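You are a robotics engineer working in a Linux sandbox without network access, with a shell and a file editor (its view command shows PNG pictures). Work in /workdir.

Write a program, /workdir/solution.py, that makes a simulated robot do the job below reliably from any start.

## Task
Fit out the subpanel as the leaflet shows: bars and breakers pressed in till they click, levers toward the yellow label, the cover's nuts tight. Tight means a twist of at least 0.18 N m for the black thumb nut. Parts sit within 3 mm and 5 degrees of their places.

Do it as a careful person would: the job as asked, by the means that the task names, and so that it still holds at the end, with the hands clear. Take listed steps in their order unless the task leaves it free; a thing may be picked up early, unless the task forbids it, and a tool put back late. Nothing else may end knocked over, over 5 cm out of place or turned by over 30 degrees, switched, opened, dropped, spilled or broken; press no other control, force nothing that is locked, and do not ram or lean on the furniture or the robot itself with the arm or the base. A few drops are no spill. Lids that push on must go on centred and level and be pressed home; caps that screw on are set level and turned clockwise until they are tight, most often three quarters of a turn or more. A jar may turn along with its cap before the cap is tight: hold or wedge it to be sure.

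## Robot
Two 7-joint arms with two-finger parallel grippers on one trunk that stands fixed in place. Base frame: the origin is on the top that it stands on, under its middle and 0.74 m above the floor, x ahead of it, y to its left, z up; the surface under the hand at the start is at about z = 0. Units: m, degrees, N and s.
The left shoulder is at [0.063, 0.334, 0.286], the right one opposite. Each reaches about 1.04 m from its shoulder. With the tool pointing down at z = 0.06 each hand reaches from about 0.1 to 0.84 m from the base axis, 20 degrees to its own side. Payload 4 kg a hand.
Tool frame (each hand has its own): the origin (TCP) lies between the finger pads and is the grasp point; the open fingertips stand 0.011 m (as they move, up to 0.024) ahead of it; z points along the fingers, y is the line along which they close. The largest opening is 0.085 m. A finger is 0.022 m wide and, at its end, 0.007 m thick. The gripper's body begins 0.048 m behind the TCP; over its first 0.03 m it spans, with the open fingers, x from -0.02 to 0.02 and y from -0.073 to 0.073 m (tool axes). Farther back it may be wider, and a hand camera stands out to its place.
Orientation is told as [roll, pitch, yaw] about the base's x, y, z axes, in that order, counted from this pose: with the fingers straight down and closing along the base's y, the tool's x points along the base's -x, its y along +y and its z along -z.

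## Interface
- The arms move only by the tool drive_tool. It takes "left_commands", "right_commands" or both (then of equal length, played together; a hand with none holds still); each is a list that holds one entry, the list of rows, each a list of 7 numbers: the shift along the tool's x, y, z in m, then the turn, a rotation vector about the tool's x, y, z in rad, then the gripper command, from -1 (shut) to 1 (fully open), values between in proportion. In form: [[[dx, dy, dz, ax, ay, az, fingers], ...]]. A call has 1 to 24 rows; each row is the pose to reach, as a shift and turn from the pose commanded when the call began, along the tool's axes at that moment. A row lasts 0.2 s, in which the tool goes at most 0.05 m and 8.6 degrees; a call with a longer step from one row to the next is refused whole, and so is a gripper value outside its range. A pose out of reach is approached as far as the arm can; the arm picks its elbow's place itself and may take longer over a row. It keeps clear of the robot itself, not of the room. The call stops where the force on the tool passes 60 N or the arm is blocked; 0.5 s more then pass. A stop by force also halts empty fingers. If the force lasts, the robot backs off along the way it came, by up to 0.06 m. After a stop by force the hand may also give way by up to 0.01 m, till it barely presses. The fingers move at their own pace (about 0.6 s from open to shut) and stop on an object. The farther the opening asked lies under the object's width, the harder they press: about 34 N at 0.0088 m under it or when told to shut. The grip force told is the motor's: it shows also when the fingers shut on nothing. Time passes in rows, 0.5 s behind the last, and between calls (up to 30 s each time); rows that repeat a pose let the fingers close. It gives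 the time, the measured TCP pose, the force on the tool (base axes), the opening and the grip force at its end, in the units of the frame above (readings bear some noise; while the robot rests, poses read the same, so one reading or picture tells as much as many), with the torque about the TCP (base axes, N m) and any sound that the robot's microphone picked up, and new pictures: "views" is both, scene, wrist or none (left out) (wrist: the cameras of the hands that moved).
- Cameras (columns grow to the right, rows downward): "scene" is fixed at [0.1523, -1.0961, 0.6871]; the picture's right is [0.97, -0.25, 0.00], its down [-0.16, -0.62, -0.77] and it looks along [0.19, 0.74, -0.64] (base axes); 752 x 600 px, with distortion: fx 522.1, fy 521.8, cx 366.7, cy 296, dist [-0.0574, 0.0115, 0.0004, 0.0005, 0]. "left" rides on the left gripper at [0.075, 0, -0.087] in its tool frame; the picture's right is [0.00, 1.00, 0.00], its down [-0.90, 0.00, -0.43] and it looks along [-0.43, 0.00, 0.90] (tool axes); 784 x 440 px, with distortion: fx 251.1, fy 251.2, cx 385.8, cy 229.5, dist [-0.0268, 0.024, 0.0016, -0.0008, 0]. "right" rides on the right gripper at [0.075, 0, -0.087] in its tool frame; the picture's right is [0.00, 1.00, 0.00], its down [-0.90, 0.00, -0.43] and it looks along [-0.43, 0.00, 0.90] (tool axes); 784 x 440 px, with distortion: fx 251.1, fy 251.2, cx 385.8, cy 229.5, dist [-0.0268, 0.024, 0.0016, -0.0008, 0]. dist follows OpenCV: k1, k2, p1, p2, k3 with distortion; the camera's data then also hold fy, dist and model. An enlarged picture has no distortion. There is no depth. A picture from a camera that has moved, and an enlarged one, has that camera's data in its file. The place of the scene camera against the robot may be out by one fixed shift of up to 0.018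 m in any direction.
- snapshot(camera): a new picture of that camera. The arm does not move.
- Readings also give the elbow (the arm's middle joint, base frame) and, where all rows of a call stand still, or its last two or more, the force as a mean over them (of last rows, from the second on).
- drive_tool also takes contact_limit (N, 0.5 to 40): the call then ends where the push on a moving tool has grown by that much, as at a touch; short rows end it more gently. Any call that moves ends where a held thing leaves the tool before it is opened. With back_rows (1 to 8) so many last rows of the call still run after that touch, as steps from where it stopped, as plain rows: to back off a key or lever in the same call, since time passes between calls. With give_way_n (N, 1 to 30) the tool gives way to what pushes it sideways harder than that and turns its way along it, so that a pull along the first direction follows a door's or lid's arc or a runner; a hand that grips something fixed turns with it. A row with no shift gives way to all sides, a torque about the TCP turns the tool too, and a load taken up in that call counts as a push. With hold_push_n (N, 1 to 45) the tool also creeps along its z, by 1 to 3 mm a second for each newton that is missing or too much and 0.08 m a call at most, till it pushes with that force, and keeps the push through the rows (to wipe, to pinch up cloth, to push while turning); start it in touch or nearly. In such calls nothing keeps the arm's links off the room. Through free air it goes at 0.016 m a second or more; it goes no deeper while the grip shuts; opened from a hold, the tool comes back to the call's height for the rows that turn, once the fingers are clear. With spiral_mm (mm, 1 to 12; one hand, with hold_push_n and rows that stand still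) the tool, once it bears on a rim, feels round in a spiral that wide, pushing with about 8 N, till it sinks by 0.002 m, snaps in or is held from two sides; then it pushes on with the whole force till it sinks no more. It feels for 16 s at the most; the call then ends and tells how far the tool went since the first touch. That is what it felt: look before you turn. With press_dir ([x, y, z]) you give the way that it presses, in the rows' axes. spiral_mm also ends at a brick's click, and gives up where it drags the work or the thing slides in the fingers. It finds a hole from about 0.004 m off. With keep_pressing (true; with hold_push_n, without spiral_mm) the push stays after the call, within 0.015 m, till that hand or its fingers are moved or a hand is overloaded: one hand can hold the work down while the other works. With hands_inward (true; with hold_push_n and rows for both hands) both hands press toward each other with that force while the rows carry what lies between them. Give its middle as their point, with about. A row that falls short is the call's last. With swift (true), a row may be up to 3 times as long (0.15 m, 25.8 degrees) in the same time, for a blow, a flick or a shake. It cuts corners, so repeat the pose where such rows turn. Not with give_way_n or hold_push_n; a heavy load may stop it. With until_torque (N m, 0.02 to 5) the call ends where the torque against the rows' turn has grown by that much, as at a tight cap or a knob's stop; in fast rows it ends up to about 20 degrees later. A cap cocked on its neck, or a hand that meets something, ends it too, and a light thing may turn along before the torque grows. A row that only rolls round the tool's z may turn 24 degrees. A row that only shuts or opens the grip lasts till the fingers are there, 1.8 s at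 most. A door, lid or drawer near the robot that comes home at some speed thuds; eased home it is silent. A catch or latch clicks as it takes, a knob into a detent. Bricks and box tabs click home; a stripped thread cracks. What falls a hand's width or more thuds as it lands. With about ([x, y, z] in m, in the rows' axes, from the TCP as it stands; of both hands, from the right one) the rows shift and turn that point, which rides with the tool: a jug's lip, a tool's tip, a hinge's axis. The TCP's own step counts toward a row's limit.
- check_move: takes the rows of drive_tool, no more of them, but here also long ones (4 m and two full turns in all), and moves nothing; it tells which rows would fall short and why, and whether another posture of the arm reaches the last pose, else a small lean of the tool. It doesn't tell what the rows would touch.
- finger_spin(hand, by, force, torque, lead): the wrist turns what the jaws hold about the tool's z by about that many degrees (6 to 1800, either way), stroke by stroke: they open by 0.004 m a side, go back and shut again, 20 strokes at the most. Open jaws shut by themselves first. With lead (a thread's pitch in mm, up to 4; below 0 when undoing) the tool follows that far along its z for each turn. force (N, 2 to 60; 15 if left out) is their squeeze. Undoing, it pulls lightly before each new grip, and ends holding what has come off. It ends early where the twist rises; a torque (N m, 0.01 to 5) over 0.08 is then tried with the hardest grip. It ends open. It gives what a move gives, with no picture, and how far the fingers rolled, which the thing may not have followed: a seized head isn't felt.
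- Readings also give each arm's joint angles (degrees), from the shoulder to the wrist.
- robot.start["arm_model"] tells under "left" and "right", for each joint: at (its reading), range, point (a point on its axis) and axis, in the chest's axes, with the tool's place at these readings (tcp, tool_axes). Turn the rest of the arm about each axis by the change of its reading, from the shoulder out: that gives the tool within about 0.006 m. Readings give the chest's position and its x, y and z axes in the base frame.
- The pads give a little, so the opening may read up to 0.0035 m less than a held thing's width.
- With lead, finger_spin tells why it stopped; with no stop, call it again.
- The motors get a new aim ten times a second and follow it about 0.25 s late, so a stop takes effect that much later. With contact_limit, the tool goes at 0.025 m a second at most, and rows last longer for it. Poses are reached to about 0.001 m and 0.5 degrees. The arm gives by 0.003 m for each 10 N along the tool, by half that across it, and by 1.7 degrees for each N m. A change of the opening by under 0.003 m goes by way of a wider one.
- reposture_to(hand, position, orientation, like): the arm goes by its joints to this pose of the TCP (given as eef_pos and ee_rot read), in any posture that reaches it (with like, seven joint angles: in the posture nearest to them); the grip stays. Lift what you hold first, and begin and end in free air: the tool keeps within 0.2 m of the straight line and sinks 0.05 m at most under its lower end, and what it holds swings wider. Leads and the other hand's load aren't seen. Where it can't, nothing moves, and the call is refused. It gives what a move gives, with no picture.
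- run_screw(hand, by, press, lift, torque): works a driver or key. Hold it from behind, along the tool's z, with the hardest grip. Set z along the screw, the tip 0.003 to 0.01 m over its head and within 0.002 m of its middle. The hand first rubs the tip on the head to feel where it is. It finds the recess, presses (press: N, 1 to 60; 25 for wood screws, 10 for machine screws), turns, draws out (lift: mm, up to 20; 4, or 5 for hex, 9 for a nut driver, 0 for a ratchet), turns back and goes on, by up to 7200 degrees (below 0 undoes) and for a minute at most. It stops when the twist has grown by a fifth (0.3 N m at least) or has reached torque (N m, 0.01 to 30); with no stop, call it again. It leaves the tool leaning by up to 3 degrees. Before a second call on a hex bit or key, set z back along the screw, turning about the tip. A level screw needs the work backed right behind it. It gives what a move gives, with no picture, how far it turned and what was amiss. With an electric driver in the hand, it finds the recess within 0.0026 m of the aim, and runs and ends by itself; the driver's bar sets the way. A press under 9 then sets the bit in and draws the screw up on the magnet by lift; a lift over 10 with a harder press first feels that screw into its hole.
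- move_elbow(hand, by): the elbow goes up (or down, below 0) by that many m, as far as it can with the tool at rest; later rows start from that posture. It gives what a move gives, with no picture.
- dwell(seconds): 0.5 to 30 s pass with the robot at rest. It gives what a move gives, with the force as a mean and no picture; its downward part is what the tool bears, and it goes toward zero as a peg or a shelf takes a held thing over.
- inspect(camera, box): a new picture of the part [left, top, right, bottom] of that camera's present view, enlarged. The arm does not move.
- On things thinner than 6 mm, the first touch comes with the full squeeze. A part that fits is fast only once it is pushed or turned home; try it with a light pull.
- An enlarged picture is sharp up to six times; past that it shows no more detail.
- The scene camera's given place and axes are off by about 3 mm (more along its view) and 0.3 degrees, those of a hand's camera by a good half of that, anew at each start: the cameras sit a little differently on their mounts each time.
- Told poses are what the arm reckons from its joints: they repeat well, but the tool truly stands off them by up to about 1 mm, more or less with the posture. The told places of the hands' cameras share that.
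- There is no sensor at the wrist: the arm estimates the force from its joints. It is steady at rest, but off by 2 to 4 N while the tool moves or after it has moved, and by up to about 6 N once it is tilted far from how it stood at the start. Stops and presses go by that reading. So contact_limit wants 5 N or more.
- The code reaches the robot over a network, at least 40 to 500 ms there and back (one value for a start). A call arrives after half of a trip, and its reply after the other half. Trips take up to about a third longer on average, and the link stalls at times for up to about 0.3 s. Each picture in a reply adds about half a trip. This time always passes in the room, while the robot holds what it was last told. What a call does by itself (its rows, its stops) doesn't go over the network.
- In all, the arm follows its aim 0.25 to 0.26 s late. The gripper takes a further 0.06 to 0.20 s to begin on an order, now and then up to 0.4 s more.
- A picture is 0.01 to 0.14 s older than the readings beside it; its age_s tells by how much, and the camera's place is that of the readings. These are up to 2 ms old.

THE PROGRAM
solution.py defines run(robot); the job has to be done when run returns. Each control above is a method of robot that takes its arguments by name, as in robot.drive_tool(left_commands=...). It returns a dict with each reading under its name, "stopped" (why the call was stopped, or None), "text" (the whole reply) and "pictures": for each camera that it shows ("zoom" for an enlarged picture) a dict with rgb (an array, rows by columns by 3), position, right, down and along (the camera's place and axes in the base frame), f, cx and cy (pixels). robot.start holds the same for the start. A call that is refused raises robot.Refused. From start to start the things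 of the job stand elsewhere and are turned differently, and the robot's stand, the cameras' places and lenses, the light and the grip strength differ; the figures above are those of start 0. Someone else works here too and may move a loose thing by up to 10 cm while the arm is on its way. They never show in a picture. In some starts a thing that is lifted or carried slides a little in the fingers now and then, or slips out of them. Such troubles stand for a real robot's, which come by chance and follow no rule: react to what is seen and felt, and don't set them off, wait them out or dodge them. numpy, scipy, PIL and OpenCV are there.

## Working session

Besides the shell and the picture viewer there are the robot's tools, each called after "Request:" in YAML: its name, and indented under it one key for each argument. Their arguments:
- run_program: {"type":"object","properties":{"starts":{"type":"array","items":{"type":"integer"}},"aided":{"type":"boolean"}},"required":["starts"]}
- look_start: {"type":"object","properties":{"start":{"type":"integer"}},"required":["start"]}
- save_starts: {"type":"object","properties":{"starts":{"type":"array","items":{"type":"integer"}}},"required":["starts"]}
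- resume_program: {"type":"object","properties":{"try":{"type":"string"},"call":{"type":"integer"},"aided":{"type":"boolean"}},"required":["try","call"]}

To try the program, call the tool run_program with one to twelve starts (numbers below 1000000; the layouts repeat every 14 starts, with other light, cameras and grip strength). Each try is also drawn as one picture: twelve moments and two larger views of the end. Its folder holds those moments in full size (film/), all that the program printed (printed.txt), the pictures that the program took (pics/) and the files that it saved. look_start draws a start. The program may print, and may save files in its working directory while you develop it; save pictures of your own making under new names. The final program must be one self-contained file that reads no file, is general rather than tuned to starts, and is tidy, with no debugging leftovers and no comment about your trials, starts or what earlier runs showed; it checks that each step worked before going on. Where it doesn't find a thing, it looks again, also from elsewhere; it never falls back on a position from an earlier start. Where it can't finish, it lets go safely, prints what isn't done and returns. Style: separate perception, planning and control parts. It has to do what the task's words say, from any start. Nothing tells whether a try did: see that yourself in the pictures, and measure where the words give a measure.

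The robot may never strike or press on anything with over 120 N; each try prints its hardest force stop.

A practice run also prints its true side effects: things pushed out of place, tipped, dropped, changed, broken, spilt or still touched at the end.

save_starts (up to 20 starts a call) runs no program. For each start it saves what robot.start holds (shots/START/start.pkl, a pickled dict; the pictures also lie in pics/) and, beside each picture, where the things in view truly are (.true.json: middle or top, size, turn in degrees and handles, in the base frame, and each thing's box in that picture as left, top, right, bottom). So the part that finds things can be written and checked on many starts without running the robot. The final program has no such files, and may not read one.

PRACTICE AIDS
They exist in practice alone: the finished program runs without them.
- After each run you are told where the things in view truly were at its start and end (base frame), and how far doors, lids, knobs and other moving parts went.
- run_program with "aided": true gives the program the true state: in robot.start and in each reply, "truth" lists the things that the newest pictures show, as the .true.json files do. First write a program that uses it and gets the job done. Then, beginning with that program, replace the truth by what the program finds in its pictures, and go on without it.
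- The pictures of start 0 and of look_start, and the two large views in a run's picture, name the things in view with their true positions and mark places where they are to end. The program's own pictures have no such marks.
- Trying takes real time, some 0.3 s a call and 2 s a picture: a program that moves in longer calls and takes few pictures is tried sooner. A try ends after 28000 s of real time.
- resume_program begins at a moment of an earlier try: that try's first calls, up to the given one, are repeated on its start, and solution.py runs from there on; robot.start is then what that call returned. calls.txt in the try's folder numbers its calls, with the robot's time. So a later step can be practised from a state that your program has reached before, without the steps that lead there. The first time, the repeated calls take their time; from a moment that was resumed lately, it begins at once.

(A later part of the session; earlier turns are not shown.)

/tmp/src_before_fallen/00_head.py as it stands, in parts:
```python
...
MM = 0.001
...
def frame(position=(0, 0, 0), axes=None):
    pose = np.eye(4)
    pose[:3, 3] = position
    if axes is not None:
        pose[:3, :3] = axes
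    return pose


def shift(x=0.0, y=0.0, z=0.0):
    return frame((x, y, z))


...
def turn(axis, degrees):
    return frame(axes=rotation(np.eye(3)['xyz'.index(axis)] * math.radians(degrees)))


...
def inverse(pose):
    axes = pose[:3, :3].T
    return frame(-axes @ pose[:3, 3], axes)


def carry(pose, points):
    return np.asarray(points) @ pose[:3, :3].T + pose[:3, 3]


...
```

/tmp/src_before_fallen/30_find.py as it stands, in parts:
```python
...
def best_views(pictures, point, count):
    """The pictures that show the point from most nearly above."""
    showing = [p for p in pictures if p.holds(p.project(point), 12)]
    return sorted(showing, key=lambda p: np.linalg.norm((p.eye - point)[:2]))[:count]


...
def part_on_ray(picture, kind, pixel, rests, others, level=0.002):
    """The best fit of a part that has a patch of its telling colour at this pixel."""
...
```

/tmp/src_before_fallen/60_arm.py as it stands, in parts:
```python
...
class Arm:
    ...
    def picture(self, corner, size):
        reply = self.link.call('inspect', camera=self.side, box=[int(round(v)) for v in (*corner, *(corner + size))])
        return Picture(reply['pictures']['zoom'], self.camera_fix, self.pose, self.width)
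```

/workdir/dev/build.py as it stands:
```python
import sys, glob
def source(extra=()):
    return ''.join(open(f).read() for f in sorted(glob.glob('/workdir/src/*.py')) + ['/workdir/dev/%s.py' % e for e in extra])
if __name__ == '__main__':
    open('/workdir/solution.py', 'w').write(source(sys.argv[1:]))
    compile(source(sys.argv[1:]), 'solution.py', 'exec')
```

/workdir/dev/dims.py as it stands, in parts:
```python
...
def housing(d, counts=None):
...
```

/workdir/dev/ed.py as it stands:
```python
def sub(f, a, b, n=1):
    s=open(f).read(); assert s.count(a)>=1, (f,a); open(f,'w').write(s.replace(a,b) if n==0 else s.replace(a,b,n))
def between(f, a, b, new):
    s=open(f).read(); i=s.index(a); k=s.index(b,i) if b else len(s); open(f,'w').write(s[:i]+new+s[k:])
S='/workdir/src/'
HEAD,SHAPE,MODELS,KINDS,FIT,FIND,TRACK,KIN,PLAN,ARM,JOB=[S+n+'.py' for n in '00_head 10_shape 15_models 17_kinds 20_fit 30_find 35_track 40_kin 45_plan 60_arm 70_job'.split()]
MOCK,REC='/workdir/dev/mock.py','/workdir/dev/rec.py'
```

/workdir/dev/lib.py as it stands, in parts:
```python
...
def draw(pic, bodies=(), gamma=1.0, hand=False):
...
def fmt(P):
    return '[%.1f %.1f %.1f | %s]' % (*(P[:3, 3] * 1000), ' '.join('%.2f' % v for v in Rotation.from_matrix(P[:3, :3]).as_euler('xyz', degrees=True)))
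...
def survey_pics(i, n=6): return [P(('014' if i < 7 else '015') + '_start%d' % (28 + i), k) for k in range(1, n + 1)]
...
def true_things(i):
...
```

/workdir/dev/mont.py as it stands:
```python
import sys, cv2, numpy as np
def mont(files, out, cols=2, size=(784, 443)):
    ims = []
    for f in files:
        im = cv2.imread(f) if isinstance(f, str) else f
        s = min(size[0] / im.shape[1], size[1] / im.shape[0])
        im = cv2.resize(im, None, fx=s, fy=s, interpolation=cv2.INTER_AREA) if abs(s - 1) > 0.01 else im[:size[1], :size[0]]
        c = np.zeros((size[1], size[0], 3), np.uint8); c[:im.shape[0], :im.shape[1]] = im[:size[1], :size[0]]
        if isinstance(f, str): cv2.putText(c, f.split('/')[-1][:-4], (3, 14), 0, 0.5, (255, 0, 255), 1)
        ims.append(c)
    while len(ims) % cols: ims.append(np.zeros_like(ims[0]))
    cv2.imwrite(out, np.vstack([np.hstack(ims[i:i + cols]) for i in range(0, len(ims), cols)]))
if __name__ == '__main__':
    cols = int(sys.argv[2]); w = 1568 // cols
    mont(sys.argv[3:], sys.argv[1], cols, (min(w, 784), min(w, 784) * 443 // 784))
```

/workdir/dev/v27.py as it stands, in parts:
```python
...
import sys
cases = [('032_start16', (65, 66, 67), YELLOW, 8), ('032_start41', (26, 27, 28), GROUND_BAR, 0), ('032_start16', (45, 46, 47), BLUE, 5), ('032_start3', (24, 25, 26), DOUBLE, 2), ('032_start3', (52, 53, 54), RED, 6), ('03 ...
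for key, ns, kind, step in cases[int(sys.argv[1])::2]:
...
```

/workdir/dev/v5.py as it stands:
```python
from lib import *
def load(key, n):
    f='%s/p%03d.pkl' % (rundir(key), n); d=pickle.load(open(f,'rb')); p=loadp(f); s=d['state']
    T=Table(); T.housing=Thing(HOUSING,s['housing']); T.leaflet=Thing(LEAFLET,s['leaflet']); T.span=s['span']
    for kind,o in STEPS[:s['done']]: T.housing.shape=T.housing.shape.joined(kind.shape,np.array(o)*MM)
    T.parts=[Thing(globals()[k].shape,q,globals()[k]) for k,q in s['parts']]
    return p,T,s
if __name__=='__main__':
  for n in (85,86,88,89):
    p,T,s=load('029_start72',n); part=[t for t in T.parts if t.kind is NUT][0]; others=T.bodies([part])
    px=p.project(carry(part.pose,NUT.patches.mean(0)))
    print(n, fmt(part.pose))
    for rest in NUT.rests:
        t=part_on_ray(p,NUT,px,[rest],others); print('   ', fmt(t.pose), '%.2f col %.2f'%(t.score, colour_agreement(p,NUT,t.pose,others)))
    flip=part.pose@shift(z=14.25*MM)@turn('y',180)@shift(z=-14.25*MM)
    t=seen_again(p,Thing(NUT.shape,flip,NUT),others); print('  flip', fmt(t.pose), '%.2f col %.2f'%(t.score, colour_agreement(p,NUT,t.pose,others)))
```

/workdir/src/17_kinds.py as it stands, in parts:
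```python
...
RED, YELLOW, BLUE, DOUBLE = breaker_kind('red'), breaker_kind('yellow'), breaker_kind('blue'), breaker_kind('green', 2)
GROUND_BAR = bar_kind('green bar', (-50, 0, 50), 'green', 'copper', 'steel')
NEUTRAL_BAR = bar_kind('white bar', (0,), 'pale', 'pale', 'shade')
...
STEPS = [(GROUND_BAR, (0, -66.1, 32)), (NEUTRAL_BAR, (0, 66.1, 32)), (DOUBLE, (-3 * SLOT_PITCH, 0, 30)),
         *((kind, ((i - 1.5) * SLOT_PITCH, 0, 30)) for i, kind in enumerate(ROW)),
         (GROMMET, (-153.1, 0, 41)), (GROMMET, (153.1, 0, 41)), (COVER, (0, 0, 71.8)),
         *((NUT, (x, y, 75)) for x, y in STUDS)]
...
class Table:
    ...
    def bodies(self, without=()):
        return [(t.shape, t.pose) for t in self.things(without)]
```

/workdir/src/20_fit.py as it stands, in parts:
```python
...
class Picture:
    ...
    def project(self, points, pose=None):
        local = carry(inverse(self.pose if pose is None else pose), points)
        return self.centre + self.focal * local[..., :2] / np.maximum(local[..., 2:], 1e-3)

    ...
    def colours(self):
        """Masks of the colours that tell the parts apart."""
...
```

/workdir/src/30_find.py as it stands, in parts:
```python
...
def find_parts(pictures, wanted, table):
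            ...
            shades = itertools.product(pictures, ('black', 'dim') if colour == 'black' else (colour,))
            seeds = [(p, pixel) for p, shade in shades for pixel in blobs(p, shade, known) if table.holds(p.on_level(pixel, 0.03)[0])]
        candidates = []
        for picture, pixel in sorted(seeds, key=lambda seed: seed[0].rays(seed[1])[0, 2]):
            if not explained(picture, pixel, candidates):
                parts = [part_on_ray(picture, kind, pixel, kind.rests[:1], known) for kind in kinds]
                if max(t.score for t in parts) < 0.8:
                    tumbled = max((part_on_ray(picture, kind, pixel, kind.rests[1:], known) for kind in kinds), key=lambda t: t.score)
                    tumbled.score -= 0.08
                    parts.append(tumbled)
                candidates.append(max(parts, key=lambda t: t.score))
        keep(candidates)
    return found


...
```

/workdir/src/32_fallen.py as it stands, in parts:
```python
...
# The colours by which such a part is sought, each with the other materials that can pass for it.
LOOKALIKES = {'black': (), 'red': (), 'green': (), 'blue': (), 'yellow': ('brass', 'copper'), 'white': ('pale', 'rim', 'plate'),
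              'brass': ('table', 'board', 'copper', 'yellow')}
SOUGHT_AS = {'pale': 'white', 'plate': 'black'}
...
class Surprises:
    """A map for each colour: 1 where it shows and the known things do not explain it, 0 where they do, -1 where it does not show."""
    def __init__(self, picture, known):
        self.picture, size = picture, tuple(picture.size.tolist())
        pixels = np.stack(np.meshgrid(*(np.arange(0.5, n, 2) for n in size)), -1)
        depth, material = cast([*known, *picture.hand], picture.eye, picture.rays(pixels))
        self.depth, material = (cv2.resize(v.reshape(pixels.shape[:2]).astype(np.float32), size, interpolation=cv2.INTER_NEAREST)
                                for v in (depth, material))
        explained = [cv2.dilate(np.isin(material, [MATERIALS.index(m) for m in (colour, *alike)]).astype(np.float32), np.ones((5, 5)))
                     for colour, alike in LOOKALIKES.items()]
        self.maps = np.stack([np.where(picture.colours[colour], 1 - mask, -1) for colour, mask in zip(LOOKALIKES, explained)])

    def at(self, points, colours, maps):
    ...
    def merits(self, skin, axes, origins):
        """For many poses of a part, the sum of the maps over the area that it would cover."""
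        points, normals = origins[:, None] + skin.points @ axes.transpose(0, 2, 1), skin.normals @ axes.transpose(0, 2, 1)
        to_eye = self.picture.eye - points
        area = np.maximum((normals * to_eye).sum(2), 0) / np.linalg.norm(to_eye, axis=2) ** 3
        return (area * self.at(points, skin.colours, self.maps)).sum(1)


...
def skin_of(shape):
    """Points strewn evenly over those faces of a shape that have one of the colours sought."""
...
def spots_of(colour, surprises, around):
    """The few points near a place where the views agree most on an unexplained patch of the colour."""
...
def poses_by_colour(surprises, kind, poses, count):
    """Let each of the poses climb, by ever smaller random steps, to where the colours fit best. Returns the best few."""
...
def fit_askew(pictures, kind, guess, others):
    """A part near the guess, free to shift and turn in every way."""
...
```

```bash
cd /workdir/dev; cat > v29.py <<'E'
from v5 import *
import sys
cases = [('032_start16', (65, 66, 67), YELLOW, 8), ('032_start41', (26, 27, 28), GROUND_BAR, 0), ('032_start3', (52, 53, 54), RED, 6), ('032_start16', (45, 46, 47), BLUE, 5)]
for key, ns, kind, step in cases[int(sys.argv[1])::2]:
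    ps = [load(key, n)[0] for n in ns]; _, T, s = load(key, ns[-1]); seated = T.housing.pose @ frame(np.array(STEPS[step][1]) * MM); known = T.bodies()
    S = [Surprises(p, known) for p in ps]; skin = skin_of(kind.shape)
    def merit(pose): return sum(x.merits(skin, pose[None, :3, :3], pose[None, :3, 3]) for x in S)[0]
    print(key, kind.name, 'true merit %.0f' % merit(seated))
    for spot in spots_of(list(LOOKALIKES).index(SOUGHT_AS.get(kind.mark, kind.mark)), S, seated[:3, 3]):
        patches = itertools.cycle(skin.points[skin.colours == list(LOOKALIKES).index(SOUGHT_AS.get(kind.mark, kind.mark))])
        poses = [turn('z', yaw) @ rest for rest in kind.rests for yaw in range(0, 360, 6 * len(kind.rests))]
        poses = poses_by_colour(S, kind, [shift(*(spot - carry(pose, next(patches)))) @ pose for pose in poses], 6)
        print('  spot', (carry(inverse(seated), spot) / MM).round(), flush=True)
        for pose in poses[:3]:
            f = fit_askew(ps, kind, pose, known)
            print('      ', fmt(inverse(seated) @ pose), '%.0f' % merit(pose), '->', fmt(inverse(seated) @ f.pose), '%.2f' % f.score)
E
export OMP_NUM_THREADS=1; (python3 v29.py 0 > /tmp/o0 &  python3 v29.py 1 > /tmp/o1; wait); cat /tmp/o0 /tmp/o1
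cat > v30.py <<'E'
from lib import *
ims=[]
for i in (1,2,6,12):
    pics = survey_pics(i); H, parts = true_things(i); bar = [t for t in parts if t.kind is NEUTRAL_BAR][0]
    known = [(H.shape, H.pose)] + [(t.shape, t.pose) for t in parts if t is not bar]
    p = best_views(pics, bar.middle, 2)[0]
    px = p.project(carry(bar.pose, (0, 0, 0.018))); u, v = px.astype(int)
    row=[]
    for b in ([], *([(NEUTRAL_BAR.shape, part_on_ray(p, NEUTRAL_BAR, px, r, known).pose)] for r in (NEUTRAL_BAR.rests[:1], NEUTRAL_BAR.rests[1:]))):
        im = np.pad(draw(p, b), ((70, 70), (70, 70), (0, 0)))[v:v + 140, u:u + 140]; row.append(cv2.resize(im, None, fx=2.5, fy=2.5, interpolation=cv2.INTER_CUBIC))
    ims.append(np.vstack(row))
cv2.imwrite('/tmp/a.png', np.hstack(ims))
E
python3 v30.py
```

```text
032_start16 yellow breaker true merit 282
  spot [ -3. -20.  60.]
       [-48.6 -81.6 39.1 | -175.48 -16.27 -93.92] 1452 -> [-46.9 -84.6 34.5 | 179.35 -19.04 -90.80] 0.45
       [-22.2 73.4 90.9 | 164.86 -57.69 -70.67] 1293 -> [-18.5 68.4 94.1 | 171.48 -48.84 -81.45] 0.39
       [7.3 78.0 77.4 | 130.61 -83.45 -50.65] 942 -> [4.6 83.0 77.0 | 78.52 -79.22 0.08] 0.24
  spot [ 4. 20. 30.]
       [25.9 82.8 35.7 | 178.74 -11.01 -97.16] 2212 -> [24.9 85.2 39.5 | -179.97 -13.52 -92.66] 0.40
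       [-11.2 87.2 31.4 | -174.64 -12.30 -94.38] 2040 -> [-5.6 85.7 29.5 | -178.38 -14.99 -90.13] 0.45
       [34.1 94.2 27.4 | -178.33 -80.23 -109.21] 1967 -> [36.1 95.3 34.4 | -167.03 -71.10 -121.68] 0.24
  spot [  5. -26.  20.]
       [23.4 58.2 75.4 | 178.31 -9.74 68.02] 1442 -> [25.5 63.8 68.4 | 170.84 -9.71 67.42] 0.27
       [14.1 -87.6 32.0 | -178.73 -13.23 -89.64] 1263 -> [20.2 -85.7 37.6 | -178.08 -12.11 -89.64] 0.51
       [-11.2 -88.3 30.7 | -166.02 16.03 81.07] 1248 -> [-4.3 -89.0 26.0 | -161.60 11.42 84.79] 0.27
  spot [-5.  1. 95.]
       [-1.4 91.8 40.7 | 167.38 -47.42 -78.20] 1577 -> [0.1 97.4 44.4 | 172.35 -54.32 -83.03] 0.27
       [-4.6 88.3 68.9 | 151.11 -72.68 -56.18] 1478 -> [-0.9 83.7 61.4 | 145.29 -73.24 -49.99] 0.25
       [-23.1 73.7 93.9 | 173.82 -57.44 -76.17] 1294 -> [-15.8 69.3 92.9 | 171.40 -51.86 -80.77] 0.33
032_start3 red breaker true merit 651
  spot [  0. -15.  21.]
       [-35.6 -81.6 2.6 | 152.42 -59.73 56.28] 1043 -> [-31.8 -75.2 9.1 | 153.21 -52.64 50.94] 0.25
       [-42.8 -79.8 4.0 | 147.42 -63.91 59.15] 1002 -> [-44.9 -78.9 -2.5 | 144.57 -70.28 59.37] 0.21
       [-42.8 71.9 3.6 | -173.82 -86.42 -130.08] 572 -> [-45.0 77.6 11.7 | -169.23 -81.90 -129.29] 0.25
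  spot [ 5. -5. 61.]
       [5.9 -66.6 71.8 | 151.71 -22.08 -87.55] 748 -> [7.2 -70.9 69.5 | 155.47 -18.02 -88.06] 0.36
       [-32.6 -2.9 14.7 | -0.86 44.11 2.02] 556 -> [-29.3 -1.8 10.6 | 0.93 40.80 5.25] 0.58
       [-15.4 -18.0 -10.6 | -0.32 12.48 61.19] 480 -> [-16.2 -20.0 -8.0 | -3.55 12.16 56.08] 0.35
  spot [-0. 20.  1.]
       [-21.9 98.5 22.0 | -173.04 -37.72 -95.69] 1290 -> [-21.6 102.8 22.0 | -177.80 -39.64 -91.28] 0.28
       [-38.2 87.2 25.9 | -161.18 -4.35 91.13] 1266 -> [-40.1 85.6 27.8 | -155.20 -0.88 87.91] 0.29
       [-21.6 87.0 29.7 | -171.58 10.44 94.55] 1238 -> [-23.0 85.1 32.5 | -176.06 6.62 98.72] 0.34
  spot [-0. 30. 41.]
       [-15.4 101.8 25.2 | 161.26 -42.46 -87.14] 1414 -> [-10.8 102.1 29.0 | 156.69 -37.57 -79.80] 0.21
       [-35.6 84.5 31.3 | -173.20 0.34 86.84] 1316 -> [-41.1 85.1 29.2 | -173.67 -2.34 88.26] 0.47
       [-39.3 88.4 27.9 | -163.94 25.70 91.08] 1145 -> [-41.0 80.8 34.0 | -173.67 21.11 91.94] 0.41
032_start41 green bar true merit -102
  spot [-50.   3.   3.]
       [-54.3 -14.8 -39.9 | 153.68 -78.99 85.24] 179 -> [-51.5 -10.7 -41.7 | 155.08 -80.21 87.83] 0.44
       [-56.6 -3.7 -42.9 | -91.36 85.43 -89.57] 175 -> [-58.3 -5.6 -35.9 | -125.38 82.14 -124.50] 0.51
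       [-51.3 -15.0 -39.7 | 143.44 -79.28 99.77] 156 -> [-45.0 -12.3 -39.8 | 133.83 -79.91 123.42] 0.48
  spot [50.  2.  4.]
       [24.3 0.3 -33.7 | 1.89 -53.77 16.47] 59 -> [22.3 3.1 -29.1 | 9.44 -52.47 1.81] 0.54
       [58.2 14.9 -54.6 | 114.97 76.80 32.70] 53 -> [58.2 14.9 -54.6 | 114.97 76.80 32.70] 0.00
       [59.6 23.1 -52.6 | -58.78 -55.72 -134.61] 22 -> [61.9 24.2 -57.6 | -48.63 -55.76 -140.99] 0.00
  spot [ 6. 10. 24.]
       [8.2 47.9 -40.7 | -0.06 -21.27 101.53] 0 -> [12.1 43.7 -42.7 | -0.06 -21.27 99.51] 0.00
       [42.9 7.8 -44.7 | -16.05 0.96 96.73] 0 -> [42.9 7.8 -44.7 | -16.05 0.96 96.73] 0.00
       [-49.3 32.1 -32.5 | 17.81 2.08 138.09] 0 -> [-49.3 32.1 -32.5 | 17.81 2.08 138.09] 0.00
  spot [-45.   8.  43.]
       [-32.4 9.1 -37.5 | 11.84 -65.73 -159.86] 218 -> [-32.9 7.3 -29.5 | 6.89 -70.00 -159.24] 0.29
       [-31.9 -16.5 -45.4 | 121.98 65.49 -53.05] 69 -> [-28.2 -20.5 -49.1 | 119.78 61.08 -55.01] 0.00
       [-62.8 59.6 -32.8 | -17.85 -5.04 -90.99] 8 -> [-59.0 56.2 -32.8 | -17.70 -1.01 -91.00] 0.00
032_start16 blue breaker true merit 609
  spot [  8. -12.   5.]
       [-9.2 -86.9 36.3 | -176.40 7.29 -88.12] 1330 -> [-2.0 -86.2 39.8 | 178.65 5.47 -90.18] 0.33
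       [-7.4 -89.3 28.2 | -158.99 23.32 -82.59] 1167 -> [-0.4 -85.7 27.3 | -162.58 20.28 -78.49] 0.39
       [12.1 97.2 6.1 | -161.22 -78.23 -101.57] 1063 -> [19.3 97.3 3.7 | -161.68 -68.80 -105.67] 0.25
  spot [ 4. -6. 50.]
       [-4.3 -80.6 40.2 | -175.50 -7.61 -94.14] 1304 -> [-0.4 -82.6 38.7 | 178.97 -9.10 -90.65] 0.33
       [-1.0 102.1 24.6 | 160.45 -52.97 -85.01] 1266 -> [-2.9 105.1 26.7 | 161.40 -53.18 -80.12] 0.22
       [-13.6 -88.8 35.4 | 176.87 20.69 -96.28] 1229 -> [-6.5 -80.6 41.0 | 173.55 13.68 -89.68] 0.23
  spot [ -2. -10.  90.]
       [-3.1 8.2 5.6 | 10.20 3.03 4.52] 548 -> [0.1 0.2 -1.0 | 0.16 0.08 0.40] 0.89
       [6.7 61.3 78.0 | 159.20 -0.31 54.09] 488 -> [1.4 59.6 70.8 | 155.51 -6.40 59.01] 0.26
       [-2.8 71.5 82.8 | 150.87 -51.44 -69.66] 437 -> [-12.2 65.6 81.4 | 172.40 -47.45 -81.93] 0.43
  spot [-0. 25. 25.]
       [71.5 87.0 49.5 | -158.28 -59.62 -115.60] 2025 -> [71.0 86.2 44.8 | 176.85 -67.08 -87.40] 0.32
       [35.8 78.3 58.4 | 175.05 -0.02 -101.74] 1642 -> [33.6 81.9 53.9 | 178.92 -1.28 -100.48] 0.26
       [44.8 62.8 63.2 | -179.94 29.38 -79.72] 1500 -> [41.6 70.3 56.0 | 177.56 26.31 -86.63] 0.29
```

View /tmp/a.png

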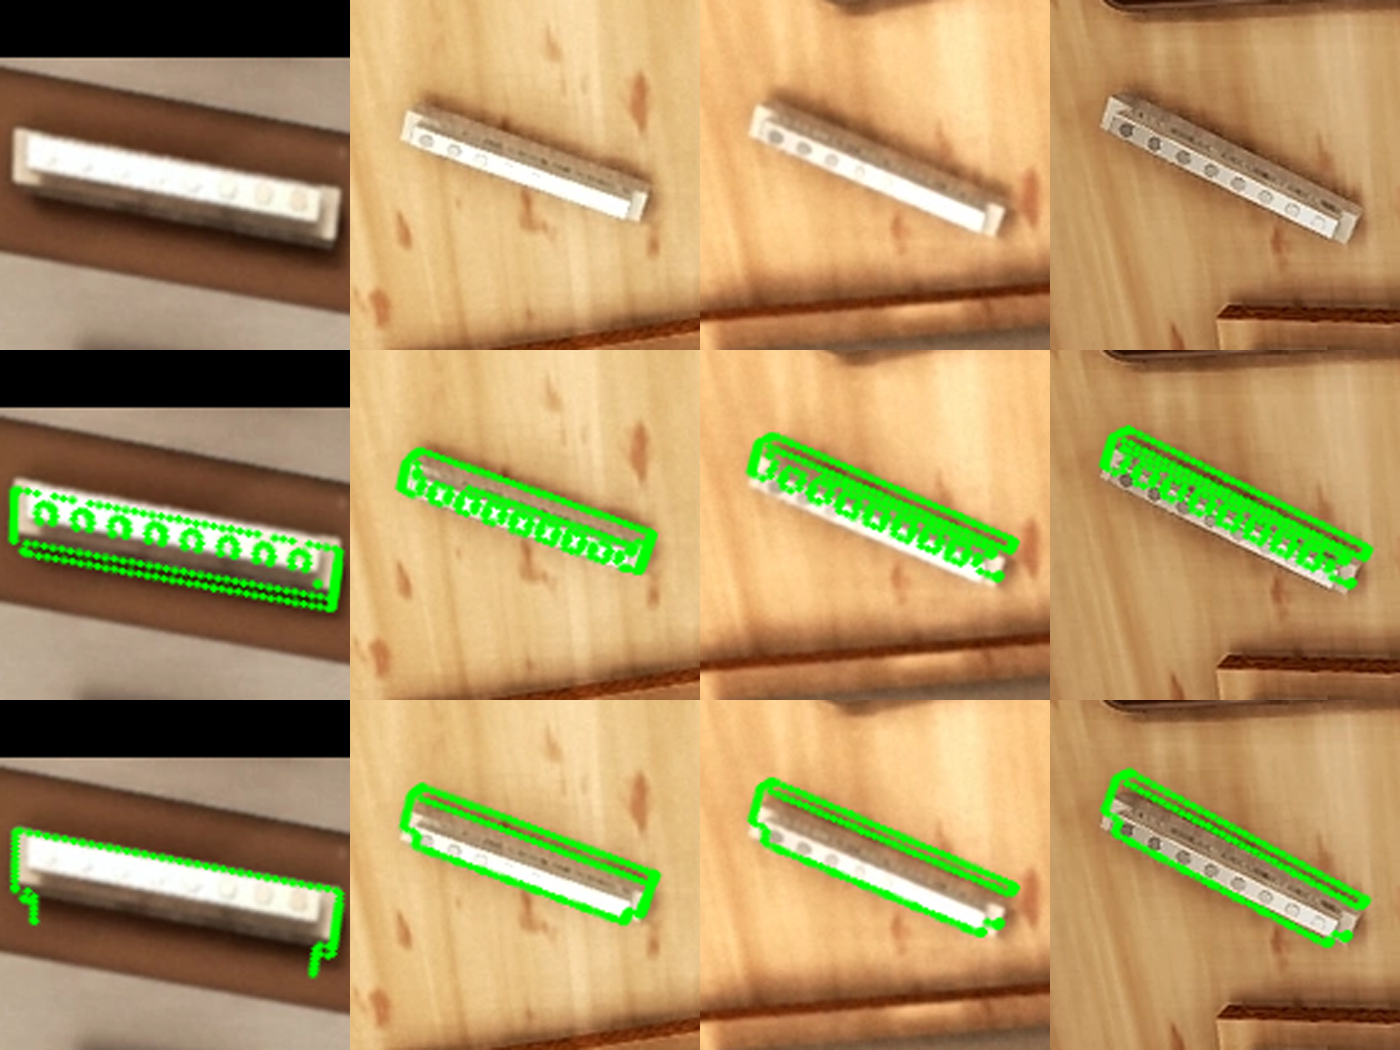

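```bash
cd /workdir/dev; python3 - <<'E'
from ed import *
sub(FIND, "tumbled.score -= 0.08", "tumbled.score **= 2")
E
cat > v26.py <<'E'
from v5 import *
ims = []
for key, ns, col in (('032_start16', (65, 66, 67), 'black'), ('032_start41', (26, 27, 28), 'black'), ('032_start3', (52, 53, 54), 'black')):
    for n in ns:
        p, T, s = load(key, n); S = Surprises(p, T.bodies()); m = S.maps[list(LOOKALIKES).index(col)]
        b = p.smooth.max(2) / np.percentile(p.smooth.max(2), 80)
        im = (p.rgb[..., ::-1] * 0.8).astype(np.uint8); im[m > 0.5] = (0, 0, 255); im[(m > 0.5) & (b < 0.25)] = (0, 255, 255); im[(m > 0.5) & (b < 0.15)] = (255, 255, 0); ims.append(im)
rows = [np.hstack([cv2.resize(i, (660, 370), interpolation=cv2.INTER_AREA) for i in ims[k:k+3]]) for k in range(0, 9, 3)]
cv2.imwrite('/tmp/a.png', np.vstack(rows))
E
python3 v26.py; grep -n "white bar" ../runs/031_start*/printed.txt | head -30 | cut -c1-160; cat v23.py v24.py | head -40
```

```text
../runs/031_start14/printed.txt:17:        white bar [370.9 -666.3 3.7 | -0.0 -0.0 4.1] 0.95 (25.3s)
../runs/031_start14/printed.txt:70: 422 c163 == white bar ('right', '[370.9 -666.3 3.7 | -0.0 -0.0 4.1]', 'seat', 'hold 0 cost 27') 
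../runs/031_start14/printed.txt:74:white bar: it slipped out of the fingers
../runs/031_start14/printed.txt:76:        white bar [243.0 -717.3 2.2 | 0.0 0.0 93.6] 0.57 (15.8s)
../runs/031_start14/printed.txt:77: 465 c185 == white bar ('right', '[243.0 -717.3 2.2 | 0.0 0.0 93.6]', 'seat', 'hold 0 cost 18') 
../runs/031_start14/printed.txt:81:white bar: it has been moved
../runs/031_start14/printed.txt:82: 504 c193 == white bar ('right', '[227.0 -730.2 2.1 | -0.0 -0.0 94.1]', 'seat', 'hold 0 cost 13') 
../runs/031_start14/printed.txt:85:white bar: the fingers did not close on it as they should
../runs/031_start14/printed.txt:87:        white bar [371.8 -660.4 4.0 | -0.0 -0.0 -3.5] 0.59 (15.1s)
../runs/031_start14/printed.txt:88: 532 c208 == white bar ('right', '[371.8 -660.4 4.0 | -0.0 -0.0 -3.5]', 'seat', 'hold 0 cost 13') 
../runs/031_start14/printed.txt:91:white bar: the fingers did not close on it as they should
../runs/031_start14/printed.txt:93:        white bar [372.3 -658.0 1.9 | -0.0 -0.0 -3.4] 0.56 (12.6s)
../runs/031_start14/printed.txt:94: 576 c222 == white bar ('right', '[372.3 -658.0 1.9 | -0.0 -0.0 -3.4]', 'seat', 'hold 0 cost 19') 
../runs/031_start14/printed.txt:97:white bar: the fingers did not close on it as they should
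../runs/031_start14/printed.txt:99:        white bar [372.4 -658.9 2.4 | -0.0 -0.0 -3.4] 0.59 (16.4s)
../runs/031_start14/printed.txt:100: 626 c238 == white bar ('right', '[372.4 -658.9 2.4 | -0.0 -0.0 -3.4]', 'seat', 'hold 0 cost 36') 
../runs/031_start14/printed.txt:103:white bar: the fingers did not close on it as they should
../runs/031_start14/printed.txt:105:        white bar [372.4 -658.7 2.4 | -0.0 -0.0 -3.4] 0.59 (14.4s)
../runs/031_start14/printed.txt:106: 671 c252 == white bar ('right', '[372.4 -658.7 2.4 | -0.0 -0.0 -3.4]', 'seat', 'hold 0 cost 44') 
../runs/031_start14/printed.txt:109:white bar: the fingers did not close on it as they should
../runs/031_start14/printed.txt:111:        white bar [372.4 -657.7 2.0 | -0.0 -0.0 -3.4] 0.56 (14.2s)
../runs/031_start14/printed.txt:112: 723 c268 == white bar ('right', '[372.4 -657.7 2.0 | -0.0 -0.0 -3.4]', 'seat', 'hold 0 cost 61') 
../runs/031_start14/printed.txt:115:white bar: the fingers did not close on it as they should
../runs/031_start14/printed.txt:117:        white bar [372.4 -657.8 2.1 | -0.0 0.0 -3.4] 0.57 (13.2s)
../runs/031_start14/printed.txt:118: 764 c282 == white bar ('right', '[372.4 -657.8 2.1 | -0.0 0.0 -3.4]', 'seat', 'hold 0 cost 69') 
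../runs/031_start14/printed.txt:121:white bar: the fingers did not close on it as they should
../runs/031_start14/printed.txt:122:Stopped, as the white bar could not be fitted. Not done: white bar, green breaker, red breaker, yellow breaker, blue breaker
../runs/031_start21/printed.txt:17:        white bar [442.9 -94.2 2.3 | -0.0 -0.0 2.3] 0.86 (42.1s)
../runs/031_start21/printed.txt:71: 447 c189 == white bar ('right', '[442.9 -94.2 2.3 | -0.0 -0.0 2.3]', 'seat', 'hold 0 cost 4') 
../runs/031_start21/printed.txt:76:white bar: it slipped out of the fingers
from v5 import *
import re
cases = [('031_start3', 13, GROUND_BAR), ('031_start3', 14, GROUND_BAR),('031_start21', 13, GROUND_BAR), ('031_start21', 19, GROUND_BAR), ('031_start21', 20, GROUND_BAR), ('031_start21', 23, GROUND_BAR),('031_start14', 16, GROUND_BAR), ('031_start3', 30, NEUTRAL_BAR), ('031_start3', 31, NEUTRAL_BAR), ('031_start14', 41, NEUTRAL_BAR),
 ('031_start3', 10, GROUND_BAR), ('031_start3', 11, GROUND_BAR), ('031_start21', 11, GROUND_BAR),('031_start14', 14, GROUND_BAR), ('031_start3', 27, NEUTRAL_BAR), ('031_start3', 28, NEUTRAL_BAR), ('031_start14', 33, NEUTRAL_BAR), ('031_start21', 34, NEUTRAL_BAR)]
data = []
for key, n, kind in cases:
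    p, T, s = load(key, n); part = [t for t in T.parts if t.kind is kind][0]; others = T.bodies([part])
    data.append((p, kind, refit_resting(p, part, others).pose, others))
def shape(kind, h1, h2, h3, d=5.6):
    base, strip, screws = ('green', 'copper', 'steel') if kind is GROUND_BAR else ('pale', 'pale', 'shade')
    solids = [drum(screws, (i - 3.5) * SCREW_SPACING, 0, d, (h2, h3)) for i in range(8)]
    return Shape(solids + [box(base, 110, 14, (0, h1)), box(strip, 98.3, 8.4, (h1, h2))], np.array([3, 0.7, 1.5]))
for h in [(14.5, 23.2, 24), (15.2, 23.2, 24), (16, 23.2, 24), (16, 23.6, 24.4), (16, 24, 24.8), (16, 24, 25.2), (16.5, 24, 24.8), (15.5, 24, 24.8), (16, 24.4, 25.2)]:
    fits = [refine([p], shape(k, *h), pose, spreads(3, 3, 3, 0.1, 0.1, 3), o) for p, k, pose, o in data]
    sc = np.array([f.score for f in fits])
    print(h, 'side %.3f up %.3f' % (sc[:10].mean(), sc[10:].mean()), sc.round(2), np.array([f.pose[2, 3] for f in fits]).round(4) * 1000)
from v5 import *
print([(h.lean, round(h.cost,1), round(h.width/MM)) for h in holds_of(GROUND_BAR) if h.fits])
for d in sorted(glob.glob('/workdir/runs/029*') + glob.glob('/workdir/runs/030*')):
    key = d.split('/')[-1]; out = {}
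    for n in range(1, 10):
        p, T, s = load(key, n)
        if n < 7: continue
        p6, T, s = load(key, 13)
        px = np.stack(np.meshgrid(np.arange(2, 782, 3), np.arange(2, p.size[1] - 2, 3)), -1).reshape(-1, 2)
        m = cast([*T.bodies(), *p.hand], p.eye, p.rays(px))[1]
        bright = p.smooth.max(2) / np.percentile(p.smooth.max(2), 80); blue = p.smooth[..., 2] / np.percentile(p.smooth.max(2), 80)
        for name in ('pale', 'grey', 'rim', 'plate', 'table'):
            sel = px[m == MATERIALS.index(name)]
            if len(sel) > 12: out.setdefault(name, []).append(np.percentile(blue[sel[:, 1], sel[:, 0]], [50, 85]))
    print(key, ' '.join('%s %s' % (k, np.mean(v, 0).round(2)) for k, v in out.items()))
```

View /tmp/a.png

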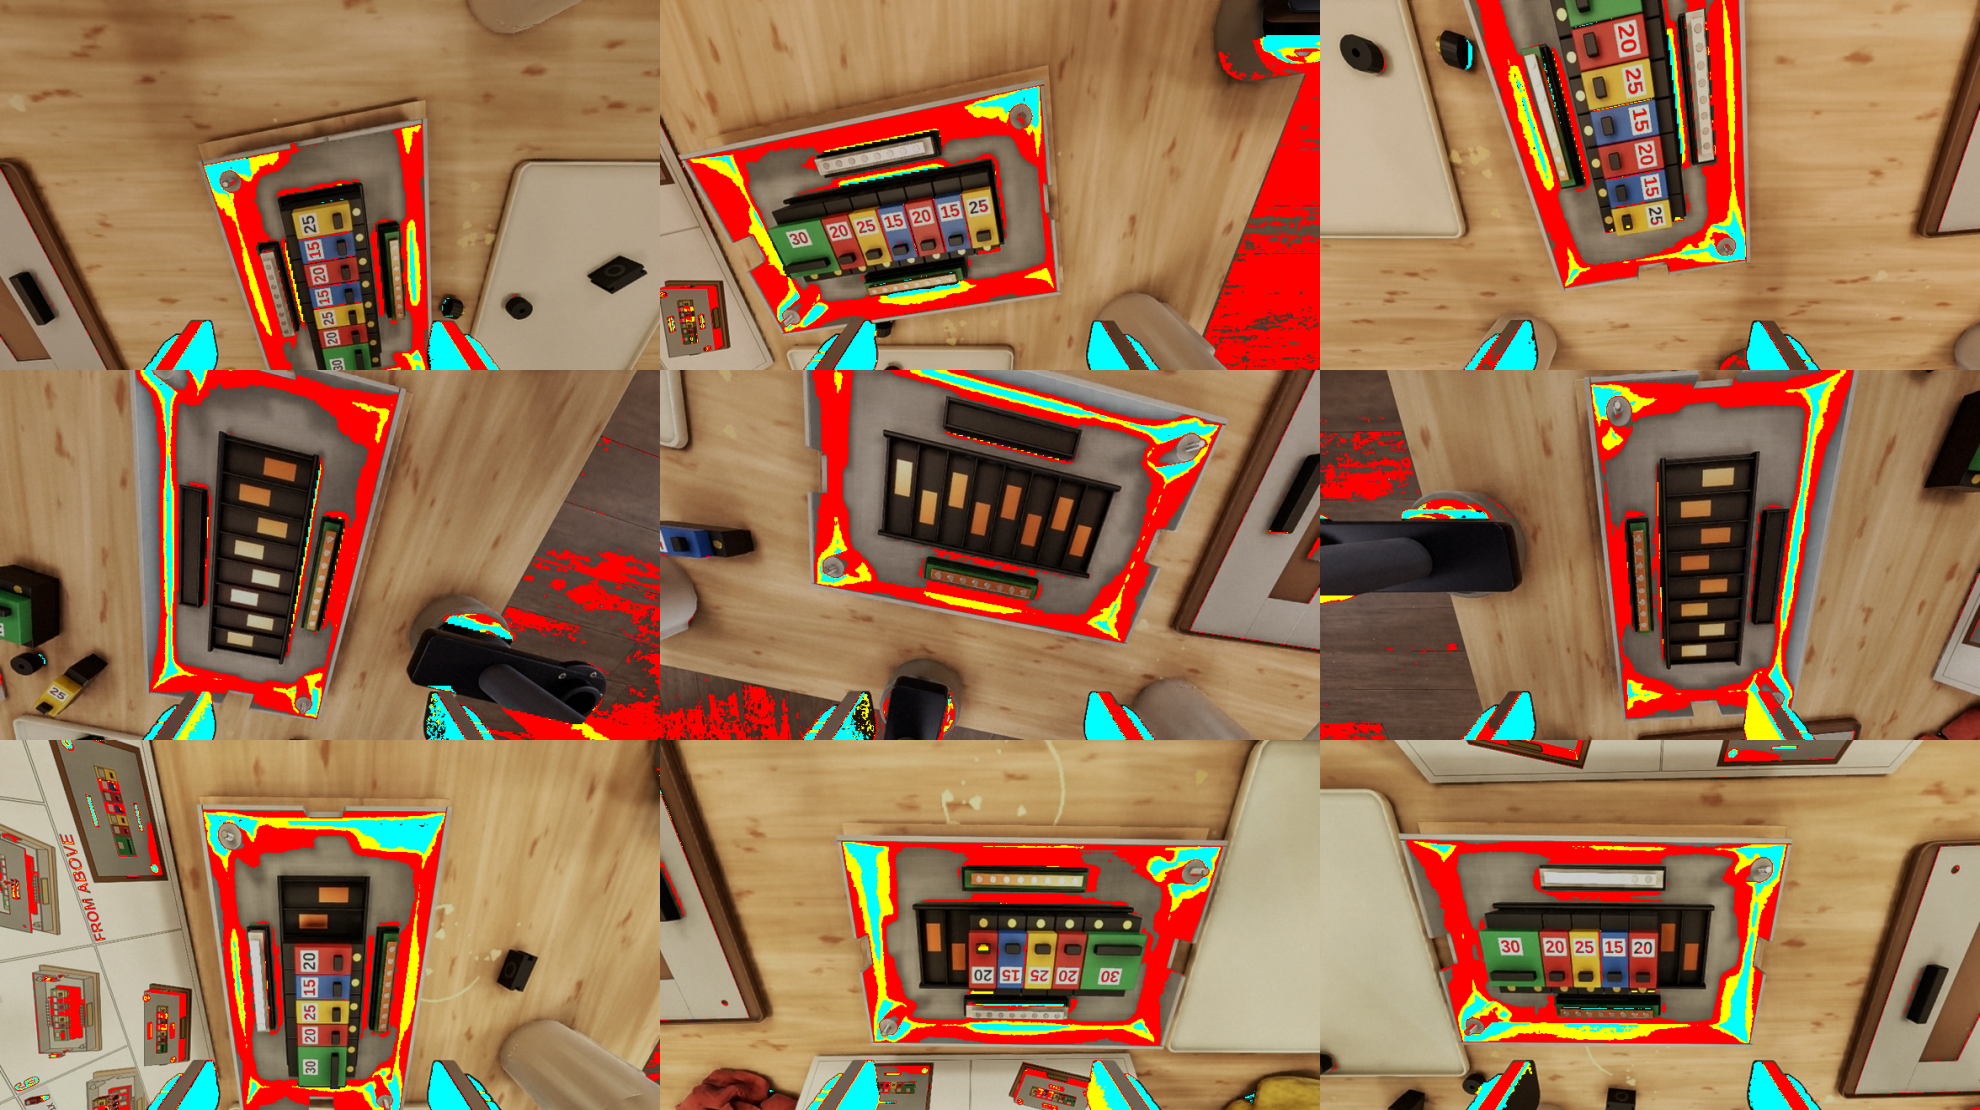

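```bash
cd /workdir/dev; python3 - <<'E'
from ed import *
FALLEN='/workdir/src/32_fallen.py'
sub(FALLEN, "{'black': (), 'red'", "{'black': ('grey',), 'red'")
sub(FALLEN, """        self.maps = np.stack([np.where(picture.colours[colour], 1 - mask, -1) for colour, mask in zip(LOOKALIKES, explained)])
""", """        absent = np.where(picture.colours['black'], -0.3, -1)
        self.maps = np.stack([np.where(picture.colours[colour], 1 - mask, absent) for colour, mask in zip(LOOKALIKES, explained)])
""")
E
export OMP_NUM_THREADS=1; (python3 v29.py 0 > /tmp/o0 &  python3 v29.py 1 > /tmp/o1; wait); cat /tmp/o0 /tmp/o1
```

```text
032_start16 yellow breaker true merit 315
  spot [ -3. -20.  60.]
       [-7.5 -2.6 -12.2 | -2.35 5.38 -10.24] 282 -> [-0.3 -0.1 -1.1 | 0.01 -0.43 -0.04] 0.94
       [-22.7 3.8 -13.7 | 0.46 11.17 -13.81] 204 -> [-19.0 2.7 -17.5 | -1.71 11.67 -17.36] 0.47
       [-37.7 13.5 -0.4 | 8.27 40.24 -8.97] 190 -> [-27.5 4.4 6.1 | 3.54 31.81 -2.23] 0.70
  spot [ 4. 20. 30.]
       [-23.8 -0.3 -24.1 | -2.22 12.73 -18.99] 144 -> [-28.0 4.9 -28.6 | -4.50 15.96 -23.19] 0.43
       [-30.7 -0.8 -31.8 | 36.27 -11.22 51.41] 109 -> [-29.9 3.2 -29.8 | 40.75 -6.00 45.86] 0.32
       [-65.2 -10.3 9.5 | -120.65 14.12 -91.85] 90 -> [-70.0 -12.4 7.5 | -120.65 14.12 -94.09] 0.00
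  spot [  5. -26.  20.]
       [-63.2 -2.8 14.7 | 96.33 1.15 77.00] 153 -> [-59.1 -9.5 15.6 | 101.34 1.16 84.47] 0.33
       [-61.3 -15.7 -17.2 | -94.00 -34.84 -107.72] 118 -> [-64.8 -12.8 -14.9 | -90.19 -38.96 -110.25] 0.33
       [-48.1 -12.2 -34.8 | 16.77 -13.82 101.22] 117 -> [-48.2 -10.9 -39.8 | 14.50 -10.73 96.44] 0.23
  spot [-5.  1. 95.]
       [8.9 3.5 4.8 | 3.73 -10.85 -3.14] 274 -> [-0.1 0.0 -1.0 | 0.06 -0.71 -0.06] 0.94
       [-37.5 1.7 11.9 | -2.17 44.26 -7.44] 266 -> [-29.0 2.6 9.2 | 1.54 34.71 -2.21] 0.69
       [-46.9 -43.6 17.1 | -105.28 -6.57 -5.33] 30 -> [-46.7 -41.0 14.4 | -100.65 -9.12 1.06] 0.58
032_start3 red breaker true merit 682
  spot [  0. -15.  21.]
       [0.3 -3.8 -4.1 | -3.46 -0.11 0.23] 737 -> [0.0 -0.1 0.8 | -0.15 -0.30 -0.13] 0.92
       [-10.8 -23.5 -12.6 | -6.06 15.92 70.66] 436 -> [-17.0 -25.5 -8.4 | 0.19 14.16 69.38] 0.32
       [-32.1 -20.0 -5.9 | -11.36 31.70 13.66] 433 -> [-32.9 -16.8 1.9 | -8.14 33.54 21.44] 0.48
  spot [ 5. -5. 61.]
       [-10.9 -2.5 9.5 | -0.45 13.80 3.58] 882 -> [-0.0 -0.2 0.9 | -0.25 -0.22 -0.10] 0.92
       [-10.9 -16.5 2.3 | -15.97 14.38 0.17] 779 -> [-0.0 -0.3 0.9 | -0.38 -0.24 -0.08] 0.92
       [-14.0 -21.1 -3.8 | -6.45 15.04 55.45] 547 -> [-14.1 -17.5 1.3 | -5.17 11.77 52.75] 0.35
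  spot [-0. 20.  1.]
       [-2.4 -26.1 -4.8 | -19.45 11.02 53.77] 466 -> [-8.5 -21.5 -1.2 | -11.55 10.89 50.38] 0.38
       [-47.3 -2.6 3.5 | -72.42 5.40 -96.43] 301 -> [-53.4 3.5 1.6 | -77.36 3.99 -99.74] 0.29
       [-9.1 -7.2 -48.1 | -7.21 -1.39 35.98] 301 -> [-13.1 -6.7 -51.8 | -4.00 -4.04 29.05] 0.36
  spot [-0. 30. 41.]
       [-15.1 -3.7 1.8 | -0.88 18.41 3.75] 862 -> [-0.1 -0.2 0.8 | -0.18 -0.14 -0.10] 0.92
       [-5.1 -41.3 -26.6 | -3.99 35.95 90.40] 356 -> [-10.1 -40.5 -19.5 | -2.41 44.45 87.78] 0.42
       [-46.7 5.7 -22.0 | 40.64 12.21 55.61] 316 -> [-47.1 4.1 -28.0 | 33.22 12.80 48.63] 0.17
032_start41 green bar true merit -25
  spot [-50.   3.   3.]
       [-54.8 7.0 -46.7 | 3.35 -83.17 41.99] 221 -> [-51.8 9.2 -52.1 | -4.08 -77.55 51.07] 0.13
       [-43.3 17.2 -41.1 | -83.62 -65.84 -133.71] 116 -> [-40.5 15.4 -38.1 | -62.98 -68.11 -138.89] 0.43
       [-32.0 5.1 -48.3 | 73.43 61.65 -7.76] 102 -> [-27.0 3.6 -42.6 | 72.04 62.99 -16.10] 0.38
  spot [50.  2.  4.]
       [19.0 9.8 -35.7 | -141.20 -85.34 159.20] 190 -> [16.1 4.6 -37.1 | 175.59 -83.25 -165.33] 0.44
       [-0.3 12.1 1.6 | 7.02 18.51 -178.84] 182 -> [2.6 15.6 -4.9 | -1.90 16.01 179.53] 0.22
       [56.0 2.0 -34.3 | 27.06 -68.33 175.36] 149 -> [58.2 -0.1 -28.1 | 20.71 -69.57 174.59] 0.35
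  spot [ 6. 10. 24.]
       [26.4 11.4 -23.7 | 5.67 -65.87 -165.92] 111 -> [25.3 8.8 -24.3 | -6.29 -64.93 -158.28] 0.20
       [4.5 13.7 -32.2 | 0.54 58.54 177.84] 94 -> [9.1 15.3 -34.6 | 4.31 57.55 -171.02] 0.03
       [-18.2 9.3 -8.8 | -16.57 -36.16 4.67] 61 -> [-22.1 8.3 -12.9 | -12.53 -35.11 -0.58] 0.20
  spot [-45.   8.  43.]
       [-47.8 9.0 -32.8 | -158.95 -67.12 -10.29] 115 -> [-48.1 6.2 -28.3 | -166.83 -70.49 -12.21] 0.33
       [-58.3 9.8 -34.6 | 11.47 48.42 -178.53] 87 -> [-55.3 12.1 -37.3 | 7.90 43.13 -176.82] 0.18
       [-41.3 1.6 -15.1 | 6.88 -40.79 13.90] 31 -> [-39.8 2.7 -17.8 | 7.06 -38.08 2.53] 0.40
032_start16 blue breaker true merit 740
  spot [  8. -12.   5.]
       [46.2 -32.8 -27.7 | 22.46 71.25 170.72] 254 -> [50.7 -28.0 -34.4 | 16.37 66.73 167.28] 0.00
       [-36.8 -38.7 -18.7 | 66.71 74.08 87.43] 227 -> [-40.1 -43.5 -18.2 | 51.49 69.29 76.55] 0.18
       [-41.9 -34.1 -14.3 | 86.45 68.98 102.24] 225 -> [-46.3 -40.1 -12.9 | 75.30 65.60 96.62] 0.21
  spot [ 4. -6. 50.]
       [-9.8 -6.2 -0.2 | -6.99 10.96 -0.86] 727 -> [-0.1 -0.4 -1.0 | -0.49 0.33 0.36] 0.90
       [-4.0 16.0 -1.5 | 18.16 5.01 5.35] 518 -> [-0.3 7.3 -1.4 | 7.57 0.37 0.57] 0.81
       [9.4 38.9 -19.0 | 38.03 -4.04 -3.19] 421 -> [-0.6 36.1 -14.3 | 39.94 0.31 0.64] 0.49
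  spot [ -2. -10.  90.]
       [-0.8 -6.3 -3.4 | -6.63 3.49 -5.07] 668 -> [-0.1 -0.4 -1.0 | -0.48 0.28 0.36] 0.90
       [5.2 0.4 7.1 | 2.73 -4.83 -8.26] 575 -> [0.3 -0.4 -0.9 | -0.48 -0.23 0.29] 0.90
       [9.8 -10.1 1.7 | -10.70 -7.10 6.57] 397 -> [2.7 -0.4 -1.0 | -0.49 -2.64 0.16] 0.81
  spot [-0. 25. 25.]
       [-7.0 15.3 -12.5 | 9.85 10.08 -34.14] 332 -> [-11.6 9.4 -9.2 | 5.11 7.09 -39.74] 0.38
       [-11.5 32.0 -27.9 | 35.20 8.76 18.42] 319 -> [-22.7 23.0 -21.0 | 32.77 23.00 21.81] 0.45
       [-17.8 -14.7 -9.6 | -13.04 23.51 -3.73] 308 -> [-20.3 -6.7 -0.3 | -8.66 26.36 -6.32] 0.54
```

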